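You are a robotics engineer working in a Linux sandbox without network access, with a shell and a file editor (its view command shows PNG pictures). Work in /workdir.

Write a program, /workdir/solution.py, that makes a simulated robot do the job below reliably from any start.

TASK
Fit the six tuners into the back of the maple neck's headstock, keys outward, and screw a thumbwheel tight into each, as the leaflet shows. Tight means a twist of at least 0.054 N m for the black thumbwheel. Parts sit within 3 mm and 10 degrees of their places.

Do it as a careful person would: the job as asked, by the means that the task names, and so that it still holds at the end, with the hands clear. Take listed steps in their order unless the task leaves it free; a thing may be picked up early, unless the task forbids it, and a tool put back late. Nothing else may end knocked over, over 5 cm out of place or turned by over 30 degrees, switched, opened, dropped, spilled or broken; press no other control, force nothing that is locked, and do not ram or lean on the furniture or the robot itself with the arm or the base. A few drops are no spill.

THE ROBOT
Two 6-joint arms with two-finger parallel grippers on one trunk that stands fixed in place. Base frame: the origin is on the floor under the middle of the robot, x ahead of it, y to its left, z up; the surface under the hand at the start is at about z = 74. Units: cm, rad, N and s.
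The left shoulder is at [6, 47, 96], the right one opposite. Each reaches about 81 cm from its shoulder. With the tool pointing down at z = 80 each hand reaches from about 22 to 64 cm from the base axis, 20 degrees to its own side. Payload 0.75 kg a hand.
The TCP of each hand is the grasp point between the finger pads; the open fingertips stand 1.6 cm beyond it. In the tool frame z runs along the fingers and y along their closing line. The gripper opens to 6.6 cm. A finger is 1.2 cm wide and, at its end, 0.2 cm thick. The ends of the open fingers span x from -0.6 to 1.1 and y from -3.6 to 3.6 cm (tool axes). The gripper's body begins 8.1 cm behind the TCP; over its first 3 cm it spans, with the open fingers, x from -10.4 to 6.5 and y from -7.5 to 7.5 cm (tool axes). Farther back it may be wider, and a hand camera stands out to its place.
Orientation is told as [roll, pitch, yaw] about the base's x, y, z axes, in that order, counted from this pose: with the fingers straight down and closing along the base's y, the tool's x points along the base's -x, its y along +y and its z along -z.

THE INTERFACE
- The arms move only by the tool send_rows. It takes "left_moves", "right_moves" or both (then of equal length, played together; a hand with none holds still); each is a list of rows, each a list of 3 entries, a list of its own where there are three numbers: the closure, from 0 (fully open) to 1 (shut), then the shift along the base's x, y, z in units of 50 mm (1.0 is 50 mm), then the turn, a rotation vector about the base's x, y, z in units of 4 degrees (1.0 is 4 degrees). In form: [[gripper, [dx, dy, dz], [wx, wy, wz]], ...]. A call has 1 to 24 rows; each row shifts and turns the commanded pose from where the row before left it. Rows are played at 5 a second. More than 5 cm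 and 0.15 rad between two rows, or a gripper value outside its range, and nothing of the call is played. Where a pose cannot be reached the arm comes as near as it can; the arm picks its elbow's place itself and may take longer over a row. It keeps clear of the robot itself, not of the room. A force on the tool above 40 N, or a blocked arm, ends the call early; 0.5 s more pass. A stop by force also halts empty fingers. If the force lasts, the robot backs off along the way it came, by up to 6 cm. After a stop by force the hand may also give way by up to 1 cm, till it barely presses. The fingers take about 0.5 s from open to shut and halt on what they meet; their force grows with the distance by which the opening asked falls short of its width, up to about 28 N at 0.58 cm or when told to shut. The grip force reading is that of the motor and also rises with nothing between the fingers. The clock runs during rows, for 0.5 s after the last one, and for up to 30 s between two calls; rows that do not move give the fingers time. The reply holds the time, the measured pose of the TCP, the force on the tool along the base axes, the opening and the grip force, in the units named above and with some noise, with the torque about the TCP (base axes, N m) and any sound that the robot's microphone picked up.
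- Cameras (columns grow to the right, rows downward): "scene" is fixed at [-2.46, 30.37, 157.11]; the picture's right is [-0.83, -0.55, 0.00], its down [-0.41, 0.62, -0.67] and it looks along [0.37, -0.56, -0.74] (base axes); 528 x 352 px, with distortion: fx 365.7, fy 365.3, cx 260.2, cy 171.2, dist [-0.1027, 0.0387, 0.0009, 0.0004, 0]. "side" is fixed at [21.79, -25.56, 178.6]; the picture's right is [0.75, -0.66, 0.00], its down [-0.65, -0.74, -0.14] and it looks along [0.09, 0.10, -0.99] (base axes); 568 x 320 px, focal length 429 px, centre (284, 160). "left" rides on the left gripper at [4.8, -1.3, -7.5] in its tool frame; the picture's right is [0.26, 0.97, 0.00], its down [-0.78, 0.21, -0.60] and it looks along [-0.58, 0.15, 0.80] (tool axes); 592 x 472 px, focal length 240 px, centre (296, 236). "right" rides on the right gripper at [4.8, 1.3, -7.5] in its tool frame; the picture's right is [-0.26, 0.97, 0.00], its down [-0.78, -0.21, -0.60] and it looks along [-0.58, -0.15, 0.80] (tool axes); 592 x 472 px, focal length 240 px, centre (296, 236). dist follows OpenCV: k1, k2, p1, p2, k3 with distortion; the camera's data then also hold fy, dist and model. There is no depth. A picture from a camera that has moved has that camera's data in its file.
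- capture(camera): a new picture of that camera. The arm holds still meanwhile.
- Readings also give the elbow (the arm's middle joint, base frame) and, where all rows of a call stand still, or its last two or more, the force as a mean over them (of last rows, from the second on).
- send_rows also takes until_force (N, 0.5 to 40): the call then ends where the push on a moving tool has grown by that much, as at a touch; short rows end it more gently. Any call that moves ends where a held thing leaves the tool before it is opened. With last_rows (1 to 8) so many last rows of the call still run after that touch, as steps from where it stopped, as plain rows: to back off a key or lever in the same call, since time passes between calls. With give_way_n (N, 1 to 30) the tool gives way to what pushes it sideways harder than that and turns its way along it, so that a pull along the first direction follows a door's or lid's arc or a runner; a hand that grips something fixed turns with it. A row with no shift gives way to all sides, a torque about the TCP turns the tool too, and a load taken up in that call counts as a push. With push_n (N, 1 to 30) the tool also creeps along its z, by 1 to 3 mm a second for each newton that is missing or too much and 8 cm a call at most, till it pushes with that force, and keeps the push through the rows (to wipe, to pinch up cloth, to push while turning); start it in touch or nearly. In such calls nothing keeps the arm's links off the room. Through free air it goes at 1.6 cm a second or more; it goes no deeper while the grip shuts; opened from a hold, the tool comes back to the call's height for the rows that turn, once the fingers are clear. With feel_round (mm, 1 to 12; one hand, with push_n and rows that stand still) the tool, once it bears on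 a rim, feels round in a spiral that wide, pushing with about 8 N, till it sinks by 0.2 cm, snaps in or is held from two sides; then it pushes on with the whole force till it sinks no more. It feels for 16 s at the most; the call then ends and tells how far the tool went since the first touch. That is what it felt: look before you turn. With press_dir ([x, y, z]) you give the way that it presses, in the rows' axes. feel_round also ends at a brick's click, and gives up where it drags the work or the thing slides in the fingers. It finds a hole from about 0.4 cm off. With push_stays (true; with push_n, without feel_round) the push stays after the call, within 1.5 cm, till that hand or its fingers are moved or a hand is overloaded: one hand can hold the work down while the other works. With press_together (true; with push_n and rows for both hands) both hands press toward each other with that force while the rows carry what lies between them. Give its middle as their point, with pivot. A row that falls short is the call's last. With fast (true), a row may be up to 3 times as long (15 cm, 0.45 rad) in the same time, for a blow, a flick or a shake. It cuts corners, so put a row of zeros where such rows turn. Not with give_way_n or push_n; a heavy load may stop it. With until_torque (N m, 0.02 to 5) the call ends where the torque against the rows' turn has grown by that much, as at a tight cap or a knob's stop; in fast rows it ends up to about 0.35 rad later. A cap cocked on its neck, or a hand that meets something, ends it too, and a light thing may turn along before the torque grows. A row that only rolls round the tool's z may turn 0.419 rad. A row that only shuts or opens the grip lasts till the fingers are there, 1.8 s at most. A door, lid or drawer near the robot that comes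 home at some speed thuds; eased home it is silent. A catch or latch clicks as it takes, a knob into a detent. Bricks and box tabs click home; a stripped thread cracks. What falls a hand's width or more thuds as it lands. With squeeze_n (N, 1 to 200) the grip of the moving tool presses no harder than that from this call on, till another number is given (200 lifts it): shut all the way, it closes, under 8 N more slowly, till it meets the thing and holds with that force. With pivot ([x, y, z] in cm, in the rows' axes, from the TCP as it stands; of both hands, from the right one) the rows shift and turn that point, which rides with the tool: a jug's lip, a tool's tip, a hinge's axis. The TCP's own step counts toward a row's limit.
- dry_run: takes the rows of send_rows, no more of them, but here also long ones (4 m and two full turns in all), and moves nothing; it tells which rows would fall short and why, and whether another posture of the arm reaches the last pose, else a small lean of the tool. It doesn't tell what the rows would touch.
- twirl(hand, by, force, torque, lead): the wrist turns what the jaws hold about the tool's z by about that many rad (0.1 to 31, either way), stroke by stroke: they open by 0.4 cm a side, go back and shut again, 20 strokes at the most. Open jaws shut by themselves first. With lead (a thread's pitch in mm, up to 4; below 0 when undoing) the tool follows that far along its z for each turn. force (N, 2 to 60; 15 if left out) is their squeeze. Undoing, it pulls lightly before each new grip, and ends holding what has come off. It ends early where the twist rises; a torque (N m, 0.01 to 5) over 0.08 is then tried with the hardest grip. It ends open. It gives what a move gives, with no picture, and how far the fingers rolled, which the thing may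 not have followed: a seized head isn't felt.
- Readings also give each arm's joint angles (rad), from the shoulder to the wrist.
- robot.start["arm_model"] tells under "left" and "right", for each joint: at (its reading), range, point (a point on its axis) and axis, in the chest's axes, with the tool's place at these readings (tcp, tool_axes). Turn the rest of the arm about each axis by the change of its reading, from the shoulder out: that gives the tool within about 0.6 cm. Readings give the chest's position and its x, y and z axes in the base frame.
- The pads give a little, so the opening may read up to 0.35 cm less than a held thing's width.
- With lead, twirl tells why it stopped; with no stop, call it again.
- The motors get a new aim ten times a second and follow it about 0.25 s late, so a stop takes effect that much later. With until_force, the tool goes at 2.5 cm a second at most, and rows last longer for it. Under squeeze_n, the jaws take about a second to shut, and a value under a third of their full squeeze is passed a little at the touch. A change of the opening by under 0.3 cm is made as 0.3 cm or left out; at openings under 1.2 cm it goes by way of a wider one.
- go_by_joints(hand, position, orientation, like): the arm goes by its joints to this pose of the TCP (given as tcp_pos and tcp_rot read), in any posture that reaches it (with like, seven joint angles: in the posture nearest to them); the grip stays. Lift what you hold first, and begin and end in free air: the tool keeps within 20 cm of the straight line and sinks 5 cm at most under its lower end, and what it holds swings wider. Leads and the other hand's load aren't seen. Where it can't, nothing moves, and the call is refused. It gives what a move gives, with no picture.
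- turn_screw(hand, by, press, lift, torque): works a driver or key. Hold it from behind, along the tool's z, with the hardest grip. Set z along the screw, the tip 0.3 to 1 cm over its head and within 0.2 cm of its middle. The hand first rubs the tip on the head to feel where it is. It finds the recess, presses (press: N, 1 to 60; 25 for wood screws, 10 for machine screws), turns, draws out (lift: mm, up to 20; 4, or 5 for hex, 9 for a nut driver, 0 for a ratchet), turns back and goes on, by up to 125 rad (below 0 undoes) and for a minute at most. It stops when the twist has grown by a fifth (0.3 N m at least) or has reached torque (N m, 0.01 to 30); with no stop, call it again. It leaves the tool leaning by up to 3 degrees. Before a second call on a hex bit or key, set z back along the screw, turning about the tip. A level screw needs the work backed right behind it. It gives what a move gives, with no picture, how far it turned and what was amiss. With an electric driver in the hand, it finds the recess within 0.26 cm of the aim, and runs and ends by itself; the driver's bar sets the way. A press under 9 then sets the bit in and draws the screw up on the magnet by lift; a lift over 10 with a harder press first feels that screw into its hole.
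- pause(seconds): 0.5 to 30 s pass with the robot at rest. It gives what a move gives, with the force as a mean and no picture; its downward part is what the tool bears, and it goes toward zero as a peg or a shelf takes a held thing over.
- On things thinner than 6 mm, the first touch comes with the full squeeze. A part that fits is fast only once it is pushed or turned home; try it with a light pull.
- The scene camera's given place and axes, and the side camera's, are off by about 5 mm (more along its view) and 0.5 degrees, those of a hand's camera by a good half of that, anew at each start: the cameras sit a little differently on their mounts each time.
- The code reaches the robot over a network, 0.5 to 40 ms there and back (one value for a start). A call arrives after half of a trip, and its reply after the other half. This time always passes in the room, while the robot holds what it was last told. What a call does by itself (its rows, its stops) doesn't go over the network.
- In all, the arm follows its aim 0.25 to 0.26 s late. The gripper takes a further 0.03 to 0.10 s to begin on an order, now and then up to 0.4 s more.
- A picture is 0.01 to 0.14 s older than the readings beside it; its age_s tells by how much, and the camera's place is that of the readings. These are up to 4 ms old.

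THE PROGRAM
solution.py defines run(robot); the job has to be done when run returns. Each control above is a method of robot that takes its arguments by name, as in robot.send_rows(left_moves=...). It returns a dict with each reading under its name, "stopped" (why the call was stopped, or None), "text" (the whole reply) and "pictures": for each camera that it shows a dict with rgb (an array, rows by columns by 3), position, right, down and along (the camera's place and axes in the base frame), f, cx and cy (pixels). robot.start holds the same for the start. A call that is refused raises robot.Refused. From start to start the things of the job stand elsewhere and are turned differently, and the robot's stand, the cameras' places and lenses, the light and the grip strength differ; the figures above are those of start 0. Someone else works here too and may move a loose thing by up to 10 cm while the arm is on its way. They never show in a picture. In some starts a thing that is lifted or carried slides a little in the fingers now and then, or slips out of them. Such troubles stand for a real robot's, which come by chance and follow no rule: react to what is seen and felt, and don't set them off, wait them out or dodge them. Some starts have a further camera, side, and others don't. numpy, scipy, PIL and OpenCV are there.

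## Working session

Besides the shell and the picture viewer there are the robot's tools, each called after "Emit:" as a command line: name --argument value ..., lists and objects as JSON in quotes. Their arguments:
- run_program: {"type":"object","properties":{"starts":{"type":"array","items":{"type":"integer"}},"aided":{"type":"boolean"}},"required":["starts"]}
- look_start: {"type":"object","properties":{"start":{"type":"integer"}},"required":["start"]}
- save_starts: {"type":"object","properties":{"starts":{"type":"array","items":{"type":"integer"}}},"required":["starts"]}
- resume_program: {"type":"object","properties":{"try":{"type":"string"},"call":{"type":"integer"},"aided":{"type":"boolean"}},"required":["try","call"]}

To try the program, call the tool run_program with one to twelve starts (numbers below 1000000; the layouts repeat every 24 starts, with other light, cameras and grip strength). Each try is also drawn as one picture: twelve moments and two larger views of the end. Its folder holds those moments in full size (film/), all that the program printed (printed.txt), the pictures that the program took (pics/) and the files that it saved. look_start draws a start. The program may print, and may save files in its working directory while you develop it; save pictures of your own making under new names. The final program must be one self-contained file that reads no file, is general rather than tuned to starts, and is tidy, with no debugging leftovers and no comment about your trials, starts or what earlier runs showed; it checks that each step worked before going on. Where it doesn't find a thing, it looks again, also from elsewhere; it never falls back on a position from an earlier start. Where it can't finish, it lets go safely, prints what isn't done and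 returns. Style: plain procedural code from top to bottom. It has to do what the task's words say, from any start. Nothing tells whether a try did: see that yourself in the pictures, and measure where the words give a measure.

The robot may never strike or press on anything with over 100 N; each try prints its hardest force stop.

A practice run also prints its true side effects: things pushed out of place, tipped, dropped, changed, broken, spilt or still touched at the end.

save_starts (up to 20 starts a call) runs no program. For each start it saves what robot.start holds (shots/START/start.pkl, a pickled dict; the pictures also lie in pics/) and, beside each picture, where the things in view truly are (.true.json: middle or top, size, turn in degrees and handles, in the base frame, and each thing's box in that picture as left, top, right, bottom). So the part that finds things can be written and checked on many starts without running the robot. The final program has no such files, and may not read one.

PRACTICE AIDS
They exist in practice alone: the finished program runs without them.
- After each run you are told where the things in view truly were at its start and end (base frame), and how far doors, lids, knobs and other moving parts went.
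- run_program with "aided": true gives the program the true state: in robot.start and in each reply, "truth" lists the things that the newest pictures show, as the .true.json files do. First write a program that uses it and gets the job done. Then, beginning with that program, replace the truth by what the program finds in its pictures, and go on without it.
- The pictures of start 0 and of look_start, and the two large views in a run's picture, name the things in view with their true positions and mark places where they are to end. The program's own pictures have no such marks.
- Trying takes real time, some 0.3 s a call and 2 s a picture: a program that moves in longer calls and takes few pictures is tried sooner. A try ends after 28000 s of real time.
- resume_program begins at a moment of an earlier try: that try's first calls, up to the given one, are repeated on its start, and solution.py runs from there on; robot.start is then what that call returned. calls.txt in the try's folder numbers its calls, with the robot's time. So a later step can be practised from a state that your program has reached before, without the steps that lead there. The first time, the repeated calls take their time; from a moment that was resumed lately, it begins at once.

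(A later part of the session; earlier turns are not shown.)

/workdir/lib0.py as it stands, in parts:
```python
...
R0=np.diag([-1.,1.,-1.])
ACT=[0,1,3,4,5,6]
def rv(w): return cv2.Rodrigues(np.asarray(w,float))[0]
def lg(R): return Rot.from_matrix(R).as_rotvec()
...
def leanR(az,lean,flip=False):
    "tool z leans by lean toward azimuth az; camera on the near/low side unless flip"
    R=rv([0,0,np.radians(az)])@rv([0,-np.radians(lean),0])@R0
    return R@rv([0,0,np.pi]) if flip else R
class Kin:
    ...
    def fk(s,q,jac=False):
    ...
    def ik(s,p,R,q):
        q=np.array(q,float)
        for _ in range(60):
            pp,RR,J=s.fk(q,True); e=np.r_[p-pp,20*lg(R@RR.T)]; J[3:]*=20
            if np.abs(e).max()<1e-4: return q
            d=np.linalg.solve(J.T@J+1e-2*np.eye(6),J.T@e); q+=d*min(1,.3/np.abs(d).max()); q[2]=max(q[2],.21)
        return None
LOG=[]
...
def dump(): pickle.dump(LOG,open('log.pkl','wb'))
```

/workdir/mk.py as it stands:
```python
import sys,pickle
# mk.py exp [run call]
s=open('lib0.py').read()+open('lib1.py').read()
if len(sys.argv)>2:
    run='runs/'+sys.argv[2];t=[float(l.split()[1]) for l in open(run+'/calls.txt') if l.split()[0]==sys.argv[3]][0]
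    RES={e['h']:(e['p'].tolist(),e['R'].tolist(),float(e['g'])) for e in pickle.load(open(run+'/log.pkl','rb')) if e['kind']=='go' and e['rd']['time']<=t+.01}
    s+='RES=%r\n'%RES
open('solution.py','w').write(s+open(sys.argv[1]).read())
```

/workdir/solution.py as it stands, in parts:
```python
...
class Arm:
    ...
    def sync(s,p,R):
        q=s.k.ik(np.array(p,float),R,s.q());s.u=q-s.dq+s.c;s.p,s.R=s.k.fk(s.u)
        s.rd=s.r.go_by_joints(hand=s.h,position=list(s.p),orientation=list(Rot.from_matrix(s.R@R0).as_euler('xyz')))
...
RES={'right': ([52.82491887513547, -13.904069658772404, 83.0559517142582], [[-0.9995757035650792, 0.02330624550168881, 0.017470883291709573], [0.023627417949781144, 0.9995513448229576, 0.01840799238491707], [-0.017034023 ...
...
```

```bash
cd /workdir && ls runs; cat runs/007_start8/printed.txt | cut -c1-120
```

```text
003_start0
004_start8
005_start8
006_start8
007_start8
008_start8
009_start8
010_start8
011_start8
zero [54.94, -8.14, 89.9] [0.002, -0.611, 0.7] [2.2, 2.5, -2.4] [0.07, -0.24, -0.03]
zero [54.93, -8.14, 89.91] [0.002, -0.611, 0.7] [1.8, 2.5, -1.8] [0.08, -0.2, -0.01]
zero [54.93, -8.14, 89.92] [0.002, -0.611, 0.7] [2.8, 2.6, -1.9] [0.07, -0.21, -0.02]
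zero [54.93, -8.14, 89.92] [0.002, -0.611, 0.7] [2.4, 1.4, -2.1] [0.05, -0.21, -0.01]
zero [54.93, -8.14, 89.93] [0.002, -0.611, 0.7] [2.5, 1.6, -1.8] [0.06, -0.19, -0.03]
zero [54.92, -8.14, 89.94] [0.002, -0.611, 0.7] [1.3, 2.0, -1.1] [0.03, -0.18, -0.01]
zero [54.92, -8.14, 89.93] [0.002, -0.611, 0.7] [1.7, 2.1, -1.2] [0.06, -0.15, -0.02]
zero [54.92, -8.14, 89.93] [0.002, -0.611, 0.7] [2.6, 2.8, -1.2] [0.04, -0.15, -0.02]
zero [54.92, -8.14, 89.94] [0.002, -0.611, 0.7] [1.4, 2.6, -1.7] [0.06, -0.14, -0.03]
zero [54.91, -8.14, 89.95] [0.002, -0.611, 0.7] [1.2, 1.9, -1.2] [0.08, -0.15, 0.02]
zero [54.91, -8.14, 89.96] [0.002, -0.611, 0.7] [2.0, 2.0, -1.2] [0.06, -0.13, -0.02]
zero [54.91, -8.14, 89.97] [0.002, -0.611, 0.7] [2.7, 1.7, -1.3] [0.03, -0.11, 0.01]
x [54.91, -8.13, 89.98] [0.002, -0.611, 0.7] [-1.6, -0.7, -1.2] [-0.01, -0.02, 0.01]
x [54.94, -8.1, 90.03] [0.002, -0.612, 0.699] [-9.0, -8.3, -3.6] [0.2, -0.28, 0.0]
x [54.95, -8.09, 90.06] [0.002, -0.612, 0.699] [-9.5, -8.6, -3.2] [0.24, -0.33, 0.02]
x [54.98, -8.07, 90.11] [0.002, -0.614, 0.699] [-9.8, -8.5, -2.2] [0.21, -0.29, 0.0]
x [55.02, -8.02, 90.26] [0.002, -0.616, 0.699] [-11.0, -8.4, -3.2] [0.25, -0.31, 0.03]
x [55.03, -8.0, 90.29] [0.002, -0.616, 0.699] [-9.9, -8.4, -2.1] [0.24, -0.28, -0.02]
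x [55.04, -8.01, 90.29] [0.002, -0.616, 0.699] [-7.8, -7.4, -2.3] [0.21, -0.27, -0.01]
x [55.05, -8.0, 90.31] [0.002, -0.618, 0.7] [-7.2, -4.8, -0.5] [0.12, -0.16, -0.02]
x [55.06, -7.99, 90.32] [0.002, -0.618, 0.7] [-6.2, -4.1, -0.3] [0.01, -0.07, -0.01]
x [55.13, -7.93, 90.43] [0.002, -0.619, 0.7] [-12.0, -9.8, -1.6] [0.18, -0.28, -0.02]
x [55.14, -7.91, 90.45] [0.002, -0.621, 0.703] [-10.6, -6.9, -1.2] [0.1, -0.3, -0.01]
x [55.16, -7.91, 90.47] [0.002, -0.621, 0.701] [-8.7, -6.5, 0.0] [0.09, -0.26, 0.0]
x [55.17, -7.91, 90.48] [0.002, -0.621, 0.701] [-8.9, -5.9, -1.7] [0.1, -0.25, 0.01]
x [55.19, -7.93, 90.49] [0.002, -0.621, 0.701] [-8.0, -5.1, -0.1] [0.11, -0.23, -0.01]
x [55.2, -7.93, 90.5] [0.002, -0.621, 0.701] [-6.2, -4.6, -0.3] [0.09, -0.23, -0.01]
x [55.21, -7.93, 90.51] [0.002, -0.621, 0.703] [-10.4, -7.3, -1.4] [0.11, -0.31, -0.03]
x [55.28, -7.87, 90.67] [0.002, -0.625, 0.704] [-13.5, -10.1, -1.1] [0.16, -0.34, -0.03]
x [55.31, -7.87, 90.68] [0.002, -0.625, 0.702] [-13.3, -9.5, -1.4] [0.2, -0.34, -0.02]
x [55.32, -7.87, 90.68] [0.002, -0.625, 0.704] [-4.8, -4.0, 0.9] [-0.02, -0.1, -0.02]
x [55.32, -7.88, 90.67] [0.002, -0.625, 0.702] [-4.9, -3.9, 0.3] [0.0, -0.09, 0.04]
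x [55.32, -7.88, 90.68] [0.002, -0.623, 0.702] [-13.8, -10.4, -1.2] [0.2, -0.36, 0.01]
x [55.35, -7.86, 90.73] [0.002, -0.625, 0.702] [-13.2, -10.6, -1.4] [0.24, -0.27, 0.01]
x [55.37, -7.85, 90.75] [0.002, -0.625, 0.702] [-11.2, -9.0, -0.3] [0.17, -0.29, 0.0]
x [55.38, -7.84, 90.76] [0.002, -0.625, 0.704] [-12.7, -8.9, -0.5] [0.08, -0.25, -0.01]
x [55.4, -7.84, 90.78] [0.002, -0.625, 0.702] [-12.2, -7.9, -0.5] [0.09, -0.26, 0.03]
ry [55.42, -7.82, 90.78] [0.002, -0.625, 0.704] [-14.9, -10.3, -1.0] [0.19, -0.34, -0.01]
ry [55.44, -7.82, 90.8] [0.002, -0.627, 0.702] [-13.0, -10.3, -1.1] [0.14, -0.32, 0.01]
ry [55.46, -7.81, 90.81] [0.002, -0.627, 0.702] [-12.8, -8.4, -0.3] [0.15, -0.32, -0.01]
ry [55.47, -7.81, 90.81] [0.0, -0.627, 0.703] [-8.3, -5.3, 0.4] [0.14, -0.27, -0.01]
ry [55.41, -7.79, 90.79] [-0.002, -0.625, 0.714] [-8.6, -5.9, -0.5] [0.12, -0.24, 0.01]
ry [55.42, -7.79, 90.79] [-0.002, -0.625, 0.714] [-8.6, -5.4, 0.1] [0.09, -0.28, 0.0]
ry [55.42, -7.8, 90.77] [-0.002, -0.623, 0.714] [0.9, 1.1, 2.3] [-0.04, -0.02, 0.03]
ry [55.43, -7.83, 90.74] [0.0, -0.623, 0.714] [2.0, 2.6, 2.0] [-0.14, 0.02, 0.01]
ry [55.42, -7.76, 90.78] [-0.004, -0.627, 0.726] [3.0, 3.8, 3.6] [-0.31, 0.26, 0.04]
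ry [55.44, -7.81, 90.71] [-0.003, -0.626, 0.728] [6.1, 5.7, 2.7] [-0.32, 0.29, 0.0]
ry [55.43, -7.83, 90.68] [-0.004, -0.625, 0.727] [5.0, 5.0, 2.8] [-0.3, 0.27, 0.06]
ry [55.43, -7.86, 90.64] [-0.004, -0.625, 0.728] [-0.8, 0.2, 3.2] [-0.15, 0.14, 0.02]
ry [55.43, -7.86, 90.63] [-0.003, -0.625, 0.726] [-2.1, -0.3, 1.1] [-0.13, 0.11, 0.04]
ry [55.37, -7.72, 90.66] [0.005, -0.627, 0.733] [2.3, 2.4, 3.3] [-0.3, 0.31, 0.06]
ry [55.4, -7.73, 90.65] [0.005, -0.628, 0.733] [2.0, 2.4, 2.9] [-0.33, 0.28, 0.07]
ry [55.42, -7.76, 90.63] [0.005, -0.628, 0.733] [-1.2, -0.3, 1.4] [-0.16, 0.06, 0.03]
ry [55.39, -7.81, 90.64] [0.006, -0.623, 0.735] [-13.9, -10.4, -1.5] [0.21, -0.33, -0.04]
ry [55.4, -7.81, 90.65] [0.006, -0.623, 0.735] [-7.9, -5.1, 1.1] [-0.04, 0.11, 0.02]
ry [55.41, -7.81, 90.66] [0.006, -0.623, 0.735] [-6.7, -3.6, 1.3] [-0.06, 0.1, 0.03]
ry [55.43, -7.81, 90.66] [0.004, -0.623, 0.735] [2.3, 2.6, 2.5] [-0.31, 0.34, 0.01]
ry [55.4, -7.77, 90.65] [0.002, -0.624, 0.747] [2.6, 2.4, 2.9] [-0.31, 0.28, 0.02]
ry [55.4, -7.78, 90.63] [0.002, -0.624, 0.747] [1.2, 1.7, 3.2] [-0.28, 0.28, 0.04]
ry [55.41, -7.79, 90.61] [0.002, -0.624, 0.747] [1.7, 1.3, 2.9] [-0.29, 0.37, 0.02]
ry [55.41, -7.8, 90.59] [0.002, -0.624, 0.747] [1.2, 2.1, 2.9] [-0.31, 0.34, 0.06]
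ry [55.42, -7.83, 90.56] [0.002, -0.624, 0.747] [2.3, 1.8, 2.5] [-0.33, 0.32, 0.07]
rep [55.52, -7.81, 91.07] [-0.002, -0.628, 0.752] [4.4, 3.5, 3.8] [-0.3, 0.29, 0.05]
rep [55.4, -7.94, 91.01] [0.0, -0.623, 0.751] [7.4, 4.8, 2.6] [-0.34, 0.3, 0.06]
rep [55.44, -7.93, 91.32] [-0.002, -0.633, 0.75] [2.7, 1.8, 5.8] [-0.34, 0.31, 0.05]
rep [54.97, -7.96, 90.71] [0.0, -0.62, 0.747] [7.9, 5.5, 4.5] [-0.34, 0.32, 0.04]
rep [55.18, -7.76, 91.31] [-0.002, -0.632, 0.752] [3.4, 2.7, 5.8] [-0.33, 0.33, 0.05]
rep [55.59, -7.72, 91.47] [-0.002, -0.634, 0.753] [3.5, 2.8, 5.0] [-0.33, 0.29, 0.06]
rep slow [55.55, -7.64, 91.45] [-0.002, -0.634, 0.752] [3.1, 2.3, 6.1] [-0.31, 0.35, 0.08]
rep slow [55.62, -7.7, 91.4] [-0.002, -0.634, 0.752] [2.1, 2.4, 5.7] [-0.32, 0.33, 0.05]
rep slow [55.53, -7.87, 91.31] [-0.002, -0.634, 0.751] [3.2, 1.9, 5.7] [-0.3, 0.31, 0.07]
rep slow [55.61, -7.83, 91.33] [-0.002, -0.635, 0.752] [3.4, 2.8, 5.2] [-0.34, 0.31, 0.05]
rep slow [55.61, -7.81, 91.4] [-0.002, -0.633, 0.75] [2.8, 3.0, 6.3] [-0.3, 0.31, 0.08]
rep slow [55.56, -7.94, 91.25] [-0.002, -0.63, 0.749] [3.1, 3.7, 5.2] [-0.32, 0.3, 0.08]
```

View /workdir/runs/011_start8/film.png

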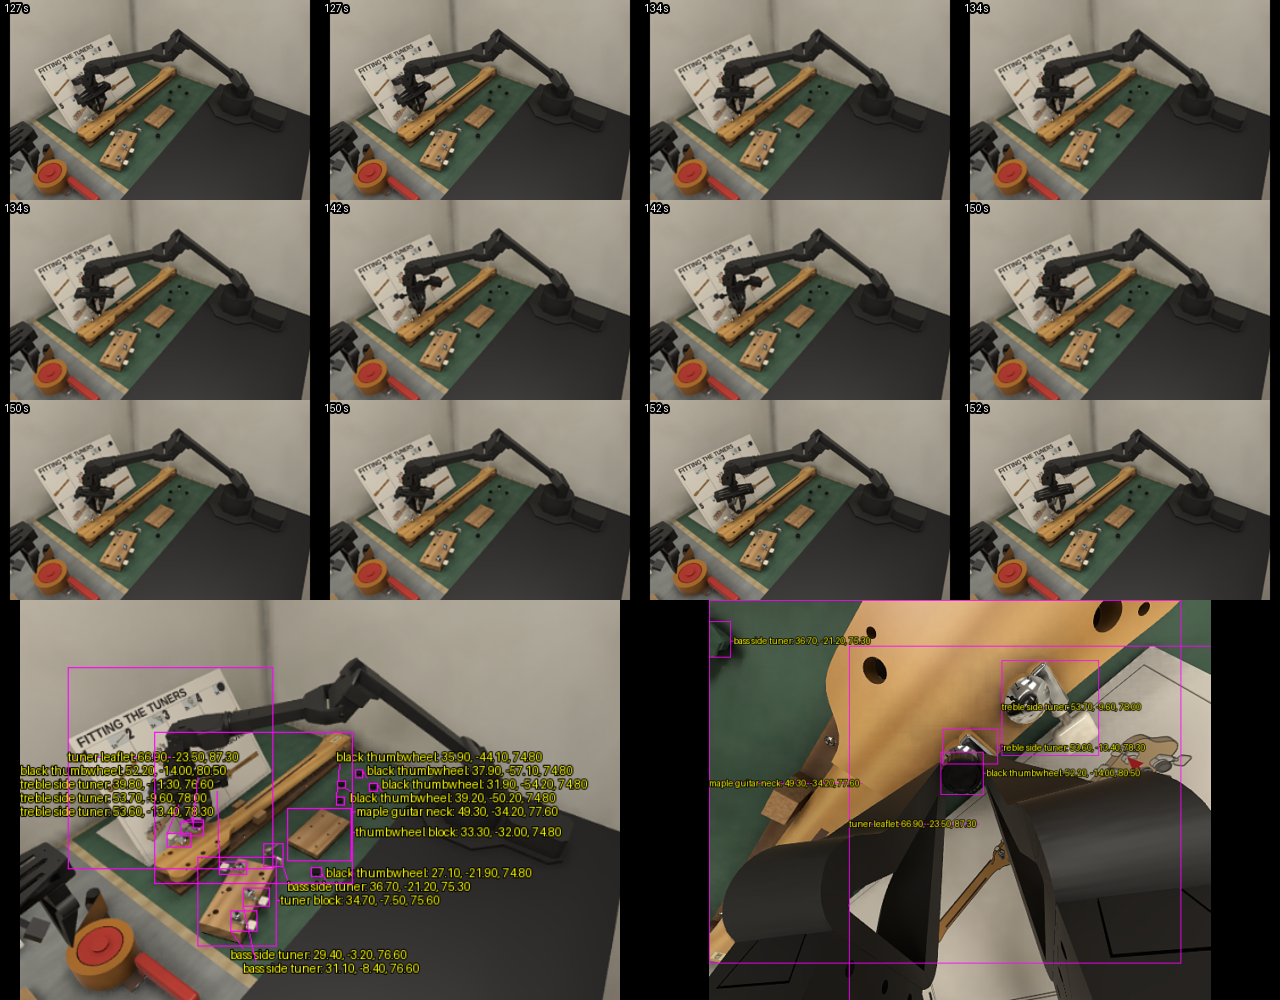

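```bash
cd /workdir && cp lib1.py lib1_old.py && cat > lib1.py <<'EOF'
HALF=np.array([2.,19,7,3,4,4])*1e-3
LEVER=np.array([60,60,35,12,21,3.])
TIP=np.array([.3,0,1.2])
def extra(rd): return [l for l in rd['text'].split('\n') if not l.startswith(('left','right','chest','time'))]
class Arm:
    def __init__(s,robot,h):
        s.r=robot;s.h=h;s.p,s.R=pose(robot.start,h);s.g=0.;s.rd=robot.start;s.k=Kin(robot.start,h)
        s.dq=np.zeros(6);s.c=np.array([0,-16,-8,0,-2,0])*1e-3;s.u=s.q();s.dir=np.zeros(6);s.kick=0
    def q(s):
        q=np.array(s.rd[s.h+'_joint angles'])[ACT];r=s.k.ik(*pose(s.rd,s.h),q)
        return q if r is None else r
    def pose(s): return s.k.fk(s.q()+s.dq)
    def tip(s,t=TIP): p,R=s.pose();return p+R@t
    def width(s): return s.rd[s.h+'_gripper_width']
    def send(s,U,G=None,**kw):
        rows=[];q0=s.q()
        for i,u in enumerate(U):
            p,R=s.k.fk(u);d=p-s.p;w=lg(R@s.R.T)
            n=max(1,int(np.ceil(max(np.linalg.norm(d)/4.9,np.linalg.norm(w)/.145))))
            if G is not None: s.g=G[i] if np.ndim(G) else G
            rows+=[[float(s.g),list(d/n/5),list(w/n/np.radians(4))]]*n
            s.p,s.R,s.u=p,R,np.array(u)
        while rows:
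            s.rd=s.r.send_rows(**{s.h+'_moves':rows[:24]},**kw); rows=rows[24:]
            x=extra(s.rd)
            if s.rd['stopped'] or x: print('!!',x)
            if s.rd['stopped']: s.p,s.R=pose(s.rd,s.h);s.u=s.q();break
        LOG.append(dict(kind='go',h=s.h,p=s.p,R=s.R,g=s.g,U=np.array(U),q0=q0,q=s.q(),rd={k:v for k,v in s.rd.items() if k!='pictures'}))
    def follow(s,Q,g=None,learn=True,**kw):
        U=[];last=q0=s.q();off=s.u-last
        for q in Q:
            d=q-last;last=q;m=np.clip(np.abs(d)/.003,0,1);s.dir=np.where(m>.5,np.sign(d),s.dir)
            off=off+m*(s.c+HALF*np.sign(d)-off);U.append(q+off)
        rest=U[-1].copy();rest[1]=Q[-1][1]+s.c[1]
        s.send(U+[U[-1]]+[rest],g,**kw)
        if learn: s.c+=.4*np.clip(Q[-1]-s.q(),-.015,.015)*(m>.5)
    def line(s,p,R,step,rstep,n=None,t=TIP):
        q=s.q()+s.dq;p0,R0_=s.k.fk(q);w=lg(R@R0_.T);p0=p0+R0_@t
        n=n or max(1,int(np.ceil(max(np.linalg.norm(p-p0)/step,np.linalg.norm(w)/rstep))))
        Q=[]
        for f in np.arange(1,n+1)/n:
            T=rv(f*w)@R0_;q=s.k.ik(p0+f*(p-p0)-T@t,T,q); assert q is not None,'unreachable'
            Q.append(q-s.dq)
        return Q
    def go(s,p,R,g=None,step=3.,rstep=.12,n=None,t=TIP,**kw):
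        s.follow(s.line(np.array(p,float),R,step,rstep,n,t),g,**kw)
    def nudge(s,p,R,t=TIP,n=1,g=None,gain=.9,**kw):
        q=s.q();pp,RR,J=s.k.fk(q+s.dq,True);J[:3]+=np.cross(J[3:].T,RR@t).T
        W=np.array([1,1,1,3,3,3.]);e=np.r_[p-pp-RR@t,lg(R@RR.T)];J[:,1]=0
        d=gain*np.linalg.lstsq(J*W[:,None],e*W,rcond=1e-6)[0];sg=np.sign(d)*(np.abs(d)*LEVER>.02)
        off=s.u-q;edge=s.c+HALF*sg
        new=np.where(sg==s.dir,off,off+sg*1.5*HALF)
        new=np.where(sg==s.dir,new,np.where((new-edge)*sg>0,edge,new))
        new=np.where(sg==0,off,new);new[1]=s.c[1];s.dir=np.where(sg==0,s.dir,sg)
        U=[q+new+d*np.abs(sg)*f for f in np.arange(1,n+1)/n]
        if s.kick: U=U[:-1]+[U[-1]+[0,s.kick,0,0,0,0],U[-1]]
        s.send(U+[U[-1]],g,**kw)
    def settle(s,p,R,tol=.05,ztol=.15,n=6,t=TIP):
        for i in range(n):
            e=s.tip(t)-p
            if np.linalg.norm(e[:2])<tol and abs(e[2])<ztol: break
            s.nudge(p,R,t)
        return i
    def grip(s,w,n=2,**kw): s.send([s.u]*n,1-w/6.6,**kw)
    def snap(s,tag='',cam=None):
        cam=cam or s.h
        c=s.r.capture(camera=cam); pic=c['pictures'][cam];s.truth=c.get('truth')
        LOG.append(dict(kind='pic',tag=tag,h=s.h,cam=cam,pic=pic,p=s.p,R=s.R,g=s.g,truth=c.get('truth'),dq=s.dq.copy(),rd={k:v for k,v in s.rd.items() if k!='pictures'}))
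        return pic
    def rep(a,tag='',p=None,R=None):
        pp,RR=a.pose();pp=a.tip()
        print(tag,pp.round(2),'' if p is None else ((pp-p).round(2),np.degrees(lg(RR@R.T)).round(1)),'F',a.rd[a.h+'_contact_force'],'M',a.rd[a.h+'_moment'],'w',a.width(),a.rd[a.h+'_grip_force'],'t',a.rd['time'])
def show(a,tag,name,near):
    a.snap(tag);t=min([t for t in a.truth if name in t['name']],key=lambda t:np.linalg.norm(np.array(t['centre'])-near),default=None)
    a.rep(tag);print('     ',t and (t['centre'],t['yaw'],t['tilt']))
    return t
def resume(A):
    A.p,A.R,A.g=np.array(RES[A.h][0]),np.array(RES[A.h][1]),RES[A.h][2];A.u=A.k.ik(A.p,A.R,A.q())
EOF
cat > e10.py <<'EOF'
def run(robot):
    L=Arm(robot,'left');A=Arm(robot,'right')
    L.go([30,25,100],leanR(0,0))
    rng=np.random.default_rng(0)
    try:
      for kick in(0,.005):
        A.kick=kick
        for p0,T in [([57,-1,90],leanR(0,45)),([57,-1,90],leanR(75,45)),([36,-20,86],leanR(0,0)),([52,-8,88],leanR(100,42))]:
          for k in range(3):
            p=p0+rng.normal(size=3)*.3
            A.go(p+[0,0,3],T);A.go(p,T,step=1)
            o=['%s'%((A.tip()-p)*10).round(1)]
            for i in range(4):
                A.nudge(p,T);o.append('%s'%((A.tip()-p)*10).round(1))
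            print(''.join(o),'%.1f'%np.degrees(np.linalg.norm(lg(A.pose()[1]@T.T))),(A.c*1e3).round())
    finally: dump()
EOF
python mk.py e10.py
```

```text
(no output)
```

Emit:
run_program --starts '[8]' --aided true

```text
start 8: the program ran to its end; ended at 191 s after 145 calls; force stops 0; side effects: none; picture: runs/012_start8/film.png
truly, at the start (base frame, cm): treble side tuner middle [36.4, -0.9, 76.6], turned -72.0 degrees; treble side tuner middle [38.1, -6.1, 76.6], turned -72.0 degrees; treble side tuner middle [39.9, -11.3, 76.6], turned -72.0 degrees; bass side tuner middle [29.4, -3.2, 76.6], turned -72.0 degrees; bass side tuner middle [31.1, -8.4, 76.6], turned -72.0 degrees; bass side tuner middle [36.7, -21.2, 75.3], turned -7.0 degrees; black thumbwheel middle [41.8, -19.8, 74.8], turned -151.0 degrees; black thumbwheel middle [39.2, -50.2, 74.8], turned 156.0 degrees; black thumbwheel middle [31.9, -54.2, 74.8], turned 135.0 degrees; black thumbwheel middle [27.1, -21.9, 74.8], turned 170.0 degrees; black thumbwheel middle [35.9, -44.1, 74.8], turned -82.0 degrees; black thumbwheel middle [37.9, -57.1, 74.8], turned 130.0 degrees; tuner block middle [34.7, -7.4, 75.6], turned -72.0 degrees; red tape gun middle [40.7, 14.4, 76.9], turned 2.0 degrees; maple guitar neck middle [49.3, -34.2, 77.6], turned -90.0 degrees; thumbwheel block middle [33.3, -32.0, 74.8], turned -90.0 degrees
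truly, at the end (base frame, cm): treble side tuner middle [36.4, -0.9, 76.6], turned -72.0 degrees; treble side tuner middle [38.1, -6.1, 76.6], turned -72.0 degrees; treble side tuner middle [39.9, -11.3, 76.6], turned -72.0 degrees; bass side tuner middle [29.4, -3.2, 76.6], turned -72.0 degrees; bass side tuner middle [31.1, -8.4, 76.6], turned -72.0 degrees; bass side tuner middle [36.7, -21.2, 75.3], turned -7.0 degrees; black thumbwheel middle [41.8, -19.8, 74.8], turned -151.0 degrees; black thumbwheel middle [39.2, -50.2, 74.8], turned 156.0 degrees; black thumbwheel middle [31.9, -54.2, 74.8], turned 135.0 degrees; black thumbwheel middle [27.1, -21.9, 74.8], turned 170.0 degrees; black thumbwheel middle [35.9, -44.1, 74.8], turned -82.0 degrees; black thumbwheel middle [37.9, -57.1, 74.8], turned 130.0 degrees; tuner block middle [34.7, -7.4, 75.6], turned -72.0 degrees; tuner leaflet middle [66.9, -23.5, 87.3], turned -88.0 degrees; red tape gun middle [40.7, 14.4, 76.9], turned 2.0 degrees; brown carton right bottom flap middle [29.8, 34.0, 74.4], turned to -0.0 degrees (shut 90.0, open 0.0)
truly, parts that move: brown carton right bottom flap turns from 90 (shut) to 0 (open) degrees: -0 at the start, -0 to -0 on the way, -0 at the end; brown carton back bottom flap turns from 90 (shut) to 0 (open) degrees: 0 at the start, 0 to 0 on the way, 0 at the end
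.7 -1.5][-0.4  2.  -1.1][-1.3 -0.8 -1.3][0.4 0.1 1.9][ 0.9  0.1 -1.5] 0.3 [ -1. -14. -22.   8.  10.  -8.]
[-0.8  2.3  1.1][-0.6  1.6  0.2][-0.4  0.2 -1.6][-0.1 -1.  -2.3][-0.4  1.6  3.1] 0.8 [  3. -18. -10.  -4.  -1.   4.]
[ 0.5 -0.5  4.2][-0.7  0.1 -1.6][-0.3  0.2  0.2][-0.1  0.6  1.6][ 0.6 -0.5  0.6] 0.5 [  6. -22. -11. -15.  -4.  14.]
[-1.4  0.2  1.4][0.3 0.4 2.5][ 0.6 -0.7  1. ][ 0.5 -0.6  0.7][-0.4  0.6  0.6] 0.5 [  5. -19.  -9. -13.  -5.  11.]
[2.8 1.3 3.4][-0.6 -0.5 -0. ][ 0.3 -0.7 -0.4][ 0.4 -0.1 -0.1][0.5 0.1 0.2] 1.0 [ -0. -11.  -8.  -2.  -1.   3.]
[1.  0.3 0.7][ 1.3 -0.1  0.7][-0.5 -1.5 -0.8][-0.7 -0.7 -0.9][-0.5 -0.6 -0.7] 0.2 [-1. -8. -9. -2.  3.  2.]
[-0.9  0.5  1.2][-1.   1.2 -0.1][-0.7  0.5 -0.2][-0.4 -0.5  0.2][ 1.   0.2 -0.7] 0.9 [ -1.  -5. -11.  -2.   3.  -2.]
[ 0.1 -1.7 -4. ][-0.6 -0.1 -1.2][1.4 1.2 2.7][0.2 0.7 0.7][-0.6  0.7 -0.3] 1.3 [  4. -16.   1.  -4.  -9.  -2.]
[-2.   0.6 -1.9][-1.   1.1  0.4][-1.  -0.7 -2. ][-0.4 -0.5 -0.9][ 0.7 -0.7  0.3] 0.4 [  4. -24.   5.  -6. -16.   2.]
[-0.9  0.1  1.6][0.2 0.3 1.8][ 0.7 -0.7  0.4][-0.9 -0.7 -1.7][-0.3 -0.1 -1.2] 0.4 [  4. -27.   5.  -8. -17.   1.]
[0.1 1.2 1.1][0.9 4.4 2.6][ 0.5  0.2 -0.9][-2.  -2.  -3.1][-0.8  1.5 -0. ] 0.9 [  3. -16.  -7.   1.  -5.  -3.]
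[0.2 1.3 0.4][-0.9  0.4 -5.5][0.5 0.1 1.5][-0.9 -1.4 -4.9][0.5 0.3 1.5] 0.4 [  0. -15.  -8.   5.   1.  -4.]
[-0.4  0.6 -6.3][-0.2  1.  -0.7][-0.1  0.8  4.2][-0.2  0.3 -1.1][ 0.9 -1.2 -2.3] 0.5 [ -0. -19.  -8.   6.   3.  -1.]
[ 0.5 -0.2  1.4][-0.7 -2.  -6.1][ 1.4 -1.1  1.4][-0.6  0.7  0.4][-1.   0.8  0.2] 0.7 [  1. -22.   3.  -5.  -8.   5.]
[-0.2 -1.6 -2.5][ 1.8 -1.4  2.2][ 0.3 -0.2 -0.5][-1.7  0.4  0.9][-1.3  0.3 -1.2] 0.2 [  1. -27.   3.  -9.  -9.   6.]
[ 0.3 -0.7  3. ][ 0.7 -1.3  2.2][ 0.8 -0.9 -0.8][-0.5  0.6 -0.6][-0.7  1.1  0.5] 0.6 [  1. -25.  -7. -13.  -6.  13.]
[ 1.9 -0.8  5.6][-0.5 -0.4  0.2][-0.3 -0.3  0.2][-0.2 -0.2  0.4][-0.2  0.   0.2] 1.7 [  0. -13.  -8.  -2.  -2.   4.]
[-0.2 -0.   1.6][-0.1  1.   1.5][0.9 0.6 0.7][ 0.3  0.4 -0.2][-0.7 -0.5 -0.1] 0.5 [  0.  -4. -11.  -1.   1.   2.]
[-0.4  0.7  0.3][-0.4  0.6  0.3][-0.5  0.5  0.2][-0.5  0.3  0.1][-0.   0.3 -0.4] 0.4 [-1. -5. -8. -1.  1. -1.]
[-1.2  0.3 -6.9][-0.2  0.6 -0.3][ 0.1 -0.  -0.6][-0.4 -0.3 -0.7][0.3 0.5 2.7] 1.3 [  1. -17.   1.  -5.  -8.   0.]
[1.  0.8 0.6][-3.2 -1.8 -7.9][-0.7 -0.3 -1.9][-0.6 -0.1 -1.6][0.1 0.4 0.9] 0.8 [  1. -28.  13.  -5. -19.  -3.]
[-1.2 -0.2  1. ][-0.8  0.1  1.5][0.3 0.3 0.7][-0.1 -0.2 -0.8][-0.8  0.2  0.6] 0.6 [  3. -25.   2.  -8. -14.   1.]
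```

```bash
cd /workdir && cat > t10.py <<'EOF'
from lib0 import *
st=pickle.load(open('shots/8/start.pkl','rb'));k=Kin(st,'right')
L=[e for e in pickle.load(open('runs/012_start8/log.pkl','rb')) if e['kind']=='go' and e['h']=='right']
for i,e in enumerate(L[:36]):
    q=e['q'];p,R,J=k.fk(q,True);rd=e['rd']
    tau=J.T@np.r_[np.array(rd['right_contact_force'])/100,rd['right_moment']]
    f=lambda x:' '.join('%4d'%round(v) for v in x)
    print(i%6,'want',f((e['U'][-1]-e['q0'])*1e3) if i%6>1 else ' '*29,'| moved',f((q-e['q0'])*1e3) if i%6>1 else ' '*29,'| u-q',f((e['U'][-1]-q)*1e3),'| tau',f(-tau*100),'| enc',f((np.array(rd['right_joint angles'])[ACT]-q)*1e3))
print(L[5]['q'],L[30]['q'])
EOF
python t10.py
```

```text
0 want                               | moved                               | u-q    0    1  -41   10   20  -12 | tau  346 -252 -413  -22 -419  -11 | enc    0   -2    2    0   -1    1
1 want                               | moved                               | u-q   -3   -5  -46   13   20  -21 | tau -159   83  186   -2  174   -5 | enc    0    2   -3    0    2   -2
2 want   -5   -8  -53   21   26  -30 | moved    1    3   -6    0    5   -3 | u-q   -5  -11  -47   21   21  -27 | tau   80 -194 -131  -19  -35   -1 | enc   -1   -1    4    0   -3    0
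3 want   -7   -8  -73   31   33  -43 | moved   -3   -2  -20   15    9  -19 | u-q   -4   -6  -53   16   24  -24 | tau   28 -202 -176  -28 -101    3 | enc    0    1   -1   -1    0    1
4 want   -1   -8  -56    6   24  -24 | moved    0    0   -2   -1    0   -8 | u-q   -1   -8  -54    7   24  -16 | tau  146 -264 -302  -52 -226  -10 | enc    0    1   -1    1    0   -1
5 want   -1   -8  -56    4   24   -1 | moved   -1    1   -8   -8    1   14 | u-q   -1   -9  -48   12   23  -15 | tau   63 -295 -290  -64 -188   -2 | enc    0    0    0   -2    1    1
0 want                               | moved                               | u-q   -2  -15  -49   11   26  -16 | tau   33 -351 -234  -47  -69    3 | enc    0    1    1    1   -1   -1
1 want                               | moved                               | u-q   -3  -11  -37   13   13  -17 | tau -272  128  334    7  345    0 | enc   -1    0    0    1   -1    0
2 want   -4  -11  -57   21   22  -29 | moved    0    1  -15    7    2  -17 | u-q   -4  -12  -42   14   20  -12 | tau  154 -373 -402  -51 -266    3 | enc   -1   -1    3   -1   -3    1
3 want   -5  -11  -48   14   23  -12 | moved    0    4  -22    1   13   -3 | u-q   -5  -14  -26   13   10   -9 | tau  206 -334 -430  -52 -337    2 | enc    0   -5    7   -2   -4    2
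4 want   -5  -11  -18   13    8   -9 | moved   -2   -5   20   -1  -13    7 | u-q   -4   -6  -38   14   21  -16 | tau    5 -101  -65   -7  -13    4 | enc    0    0   -2    1    2   -1
5 want    0  -11  -42   14   21  -16 | moved   -1   -2   -8    5    5   -7 | u-q    0   -9  -34    9   16   -9 | tau  178 -273 -408  -41 -341    1 | enc    1    1   -5    1    4    1
0 want                               | moved                               | u-q    2  -11   -3    7    5    4 | tau  275 -166 -284   24 -361    1 | enc    1    2   -1    0    2    0
1 want                               | moved                               | u-q   -2  -19   -9    4    7   -2 | tau -107  100  166   -2  164   -8 | enc    0    2   -1    1    1   -1
2 want   -5  -14  -25    4   24   -2 | moved    0    2   -3   -5    4    2 | u-q   -5  -16  -22    9   19   -4 | tau  -87   72  145   -7  177   -3 | enc   -1    0    2   -1   -3   -1
3 want   -8  -14  -28   17   29   -4 | moved   -2   -3    1    9   13    0 | u-q   -6  -11  -29    8   16   -5 | tau  208 -322 -415  -28 -361    8 | enc    0    3   -7    2    5   -2
4 want   -6  -14  -30    2    3   -5 | moved   -1    1  -10   -1   -3    2 | u-q   -5  -15  -21    3    6   -6 | tau   96 -118 -180  -28 -197   -9 | enc    0    2   -4    1    1   -1
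5 want   -1  -14  -10    0    3   -6 | moved    0    0   12   -5  -11    1 | u-q   -1  -14  -22    6   15   -7 | tau  232 -243 -337  -36 -308   -6 | enc    0    2   -3    3    1   -2
0 want                               | moved                               | u-q    4  -16   -6  -18   -7   13 | tau -116  -72 -180   17 -167    1 | enc   -1    1   -1    1    2   -1
1 want                               | moved                               | u-q    6  -23    6  -15  -14    9 | tau   16  -29  -36   -2  -13   -5 | enc   -1    1   -2    0    3    1
2 want    6  -18   -8  -29   -3   28 | moved    0    0    2   -6   -2    8 | u-q    6  -18  -10  -24   -1   20 | tau  204  260  378  -45  234   -2 | enc    1    2   -3   -1    3    1
3 want    6  -18  -15  -41    4   32 | moved    0    3   -5  -16    7    8 | u-q    6  -21   -9  -25   -3   24 | tau -155 -216 -320   25 -198   -4 | enc    0   -1    2   -1   -1    0
4 want    6  -18  -15  -29    1   31 | moved    0   -1    1  -10    0   16 | u-q    6  -17  -16  -18    1   15 | tau    7 -156 -226   34 -135   -7 | enc    1    0    0   -1   -1    2
5 want    6  -18  -20   -8    3    1 | moved    1    0  -12   10    7  -15 | u-q    5  -18   -8  -18   -4   15 | tau -182 -222 -438   60 -311    4 | enc    0    0    0   -1   -1    0
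0 want                               | moved                               | u-q    9  -38   -9  -20   -1   18 | tau  258   67  366  -20  342   -4 | enc   -1    0    0    2    1   -1
1 want                               | moved                               | u-q   10  -18   -5  -20   -9   19 | tau  -23   87  106   -9   63   11 | enc    1    1   -2   -1    1    2
2 want   15  -22    4  -27  -23   27 | moved    5    0   18   -3  -20    2 | u-q   10  -22  -13  -24   -3   25 | tau  105  -38  -40   17   -7   -4 | enc    0    1   -3    0    2    0
3 want   10  -22  -24  -31    4   32 | moved    0    0   -7   -8    5   10 | u-q    9  -22  -17  -23   -1   22 | tau -121 -305 -435   57 -248   -2 | enc   -1    1   -3    1    2   -1
4 want    6  -22  -17  -23   -1   22 | moved    0    1   -5    1    4    0 | u-q    6  -22  -12  -24   -5   22 | tau -144 -241 -403   43 -250   -2 | enc    0    0   -3   -1    4    0
5 want    6  -22    0  -24  -11   22 | moved    0    0   -1  -10    0   11 | u-q    7  -22    1  -15  -11   11 | tau  -47 -210 -275   34 -138   -5 | enc    0    0    1    1   -2   -2
0 want                               | moved                               | u-q    1  -24   -7  -13   -3   13 | tau  -81 -227 -205   36 -100    7 | enc    0    2   -4   -1    4    0
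1 want                               | moved                               | u-q    1  -16   -6   -9   -8    5 | tau -134  -16  -89    0  -82    8 | enc    0   -2    1    0    0   -2
2 want    0  -19    0   -6  -20   -2 | moved   -2    0    0    9   -7  -16 | u-q    2  -20    0  -15  -13   14 | tau  -16   64   83   -9   28    7 | enc    1   -2    1   -1    1    0
3 want    7  -19    5  -21  -18   22 | moved    0   -2    7   -6   -6    6 | u-q    6  -17   -2  -15  -12   16 | tau  181  215  338  -41  212   -4 | enc    0    0   -1    2    0   -2
4 want    8  -19    1  -15  -15   16 | moved    0    1   -1   -1    1    2 | u-q    7  -20    3  -14  -16   13 | tau  -10  -24 -143    8 -127   -6 | enc    0   -1    0    1   -1    0
5 want    9  -19    5  -14  -18   13 | moved    3    0    1   -1   -2    2 | u-q    6  -19    4  -13  -16   11 | tau  -36   16  -63   -7  -82   -6 | enc    1   -1   -1    0    1   -1
[ 0.902  1.009  0.611 -0.686  1.074  1.102] [ 0.595  0.869  0.786  0.612  0.935 -0.948]
```

```bash
cd /workdir && python - <<'EOF'
s=open('lib1.py').read()
s=s.replace("    def grip(s,","""    def sync(s,p,R,t=TIP):
        q=s.k.ik(np.array(p,float)-R@t,R,s.q());s.u=q-s.dq+s.c;s.p,s.R=s.k.fk(s.u)
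        s.rd=s.r.go_by_joints(hand=s.h,position=list(s.p),orientation=list(Rot.from_matrix(s.R@R0).as_euler('xyz')))
    def grip(s,""")
open('lib1.py','w').write(s)
s=open('e10.py').read()
s=s.replace("    try:","    A.sync([40,-25,95],leanR(0,0))\n    try:").replace("[57,-1,90]","[57,-1,85]").replace("range(3):\n            p=","range(2):\n            p=")
open('e10.py','w').write(s)
EOF
python mk.py e10.py; sed -i 's/012_start8/013_start8/; s/L\[:36\]/L[:96]/; s/| tau.,f(-tau\*100),.| enc.,f((np.array(rd\[.right_joint angles.\])\[ACT\]-q)\*1e3))/| F'"'"',rd["right_contact_force"])/' t10.py; tail -4 t10.py
```

```text
    tau=J.T@np.r_[np.array(rd['right_contact_force'])/100,rd['right_moment']]
    f=lambda x:' '.join('%4d'%round(v) for v in x)
    print(i%6,'want',f((e['U'][-1]-e['q0'])*1e3) if i%6>1 else ' '*29,'| moved',f((q-e['q0'])*1e3) if i%6>1 else ' '*29,'| u-q',f((e['U'][-1]-q)*1e3),'| F',rd["right_contact_force"])
print(L[5]['q'],L[30]['q'])
```

Emit:
run_program --starts '[8]' --aided true

```text
start 8: the program ran to its end; ended at 135 s after 98 calls; force stops 0; side effects: none; picture: runs/013_start8/film.png
truly, at the start (base frame, cm): treble side tuner middle [36.4, -0.9, 76.6], turned -72.0 degrees; treble side tuner middle [38.1, -6.1, 76.6], turned -72.0 degrees; treble side tuner middle [39.9, -11.3, 76.6], turned -72.0 degrees; bass side tuner middle [29.4, -3.2, 76.6], turned -72.0 degrees; bass side tuner middle [31.1, -8.4, 76.6], turned -72.0 degrees; bass side tuner middle [36.7, -21.2, 75.3], turned -7.0 degrees; black thumbwheel middle [41.8, -19.8, 74.8], turned -151.0 degrees; black thumbwheel middle [39.2, -50.2, 74.8], turned 156.0 degrees; black thumbwheel middle [31.9, -54.2, 74.8], turned 135.0 degrees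; black thumbwheel middle [27.1, -21.9, 74.8], turned 170.0 degrees; black thumbwheel middle [35.9, -44.1, 74.8], turned -82.0 degrees; black thumbwheel middle [37.9, -57.1, 74.8], turned 130.0 degrees; tuner block middle [34.7, -7.4, 75.6], turned -72.0 degrees; red tape gun middle [40.7, 14.4, 76.9], turned 2.0 degrees; maple guitar neck middle [49.3, -34.2, 77.6], turned -90.0 degrees; thumbwheel block middle [33.3, -32.0, 74.8], turned -90.0 degrees
truly, at the end (base frame, cm): treble side tuner middle [36.4, -0.9, 76.6], turned -72.0 degrees; treble side tuner middle [38.1, -6.1, 76.6], turned -72.0 degrees; treble side tuner middle [39.9, -11.3, 76.6], turned -72.0 degrees; bass side tuner middle [29.4, -3.2, 76.6], turned -72.0 degrees; bass side tuner middle [31.1, -8.4, 76.6], turned -72.0 degrees; bass side tuner middle [36.7, -21.2, 75.3], turned -7.0 degrees; black thumbwheel middle [41.8, -19.8, 74.8], turned -151.0 degrees; black thumbwheel middle [39.2, -50.2, 74.8], turned 156.0 degrees; black thumbwheel middle [31.9, -54.2, 74.8], turned 135.0 degrees; black thumbwheel middle [27.1, -21.9, 74.8], turned 170.0 degrees; black thumbwheel middle [35.9, -44.1, 74.8], turned -82.0 degrees; black thumbwheel middle [37.9, -57.1, 74.8], turned 130.0 degrees; tuner block middle [34.7, -7.4, 75.6], turned -72.0 degrees; tuner leaflet middle [66.9, -23.5, 87.3], turned -88.0 degrees; red tape gun middle [40.7, 14.4, 76.9], turned 2.0 degrees; brown carton right bottom flap middle [29.8, 34.0, 74.4], turned to -0.0 degrees (shut 90.0, open 0.0)
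truly, parts that move: brown carton right bottom flap turns from 90 (shut) to 0 (open) degrees: -0 at the start, -0 to -0 on the way, -0 at the end; brown carton back bottom flap turns from 90 (shut) to 0 (open) degrees: 0 at the start, 0 to 0 on the way, 0 at the end
[-1.9 -0.3 -5.2][-1.  -1.  -4.1][0.5 1.2 2.6][0.4 1.2 2.3][ 0.1 -0.8 -0.5] 0.3 [ -0. -23.  -5.  -3.  -4.  -2.]
[-1.4 -1.4  0.5][-0.3 -0.2  1.8][ 0.9 -0.6  1.9][1.1 0.7 2.6][1.1 0.8 2.7] 0.9 [ -0. -23. -11.   1.   1.  -7.]
[-1.2  0.5 -2.1][ 0.3 -0.9 -0.4][ 0.5 -0.8 -0. ][ 1.3 -0.3  0.4][-1.5  0.1  0.1] 0.7 [ -1. -25.  -7.   2.   1.  -2.]
[0.3 0.9 3.7][ 1.5 -0.1  2.2][ 1.2 -0.5  0.9][0.9 0.1 1.3][-0.2 -0.4 -0.1] 0.4 [ -1. -28. -13.   3.   2.   0.]
[3.  0.1 0.8][-0.6  0.6 -0.4][-0.7  0.  -0.3][-0.2  0.3  0.3][0.1 0.3 0.4] 0.2 [ -1. -26.  -9.   2.   2.  -1.]
[-0.9  0.7  2.6][-0.3  0.5  0.3][-0.5  0.9  0.3][-0.5  0.8  0.2][-0.2  0.3  0.2] 0.8 [ -0. -22.  -8.   2.   1.   1.]
[ 1.7 -0.4 -3. ][ 0.3 -0.9 -2.8][-1.   0.1 -0.2][-0.2 -0.2  0.3][ 0.7  0.1 -0.4] 0.5 [ -1. -26.  -3.   4.  -2.   0.]
[-0.6 -1.2 -6.3][ 0.  -1.1 -0.9][-0.2 -0.2 -0.2][-0.2 -0.2 -0.1][ 0.8 -0.1  0.2] 0.1 [ -1. -29. -12.   2.   4.   2.]
[ 0.4  0.5 -0.1][ 0.5 -0.2 -0.6][-0.2 -0.9 -1.7][-1.  -0.  -1.7][-1.2  0.3 -1.7] 0.7 [ -1. -31.  -4.  -2.  -4.   2.]
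[0.4 0.7 1.7][-0.1 -0.1  0.1][-0.2 -0.1  0.1][-0.9 -1.4 -3.7][-1.4 -1.  -3.9] 0.3 [ -0. -34.  -0.  -5.  -5.   3.]
[-1.  -2.2 -2.3][-0.1 -0.2 -1. ][-0.5  1.1  0.9][-0.6 -0.5 -0.6][ 0.6 -2.  -1.9] 0.7 [ -1. -25. -12.  -4.   2.   6.]
[-0.3  0.   3.3][-0.2 -0.5 -0.1][ 0.8 -0.3  1. ][ 0.2 -0.6 -0.8][-0.2 -0.9 -1.1] 0.8 [ -1. -23. -16.  -0.   3.   5.]
[0.8 0.2 2.6][ 0.2 -0.8  0.3][ 1.6 -0.  -0.4][0.  0.2 1.1][0.3 0.7 1.1] 0.6 [ -1. -21. -10.   0.   0.   1.]
[ 0.3  0.8 -1.2][-1.2 -0.3 -0.3][-0.   0.4  0.1][0.8 0.2 0.4][ 0.6 -0.3 -0.8] 0.2 [ -3. -21.  -8.   0.   0.  -1.]
[-0.6 -2.  -4.7][ 1. -2. -2.][1.6 0.3 3.5][ 0.5 -0.7 -0.4][-0.1 -0.4 -1.7] 0.3 [ -3. -20. -12.  -0.   2.   3.]
[-0.  -0.9  2.6][-0.  -0.6  0.3][ 0.1 -0.5  0.5][0.2 0.3 0.9][0.7 0.3 0.3] 0.9 [ -1. -20. -16.  -0.   4.   5.]
```

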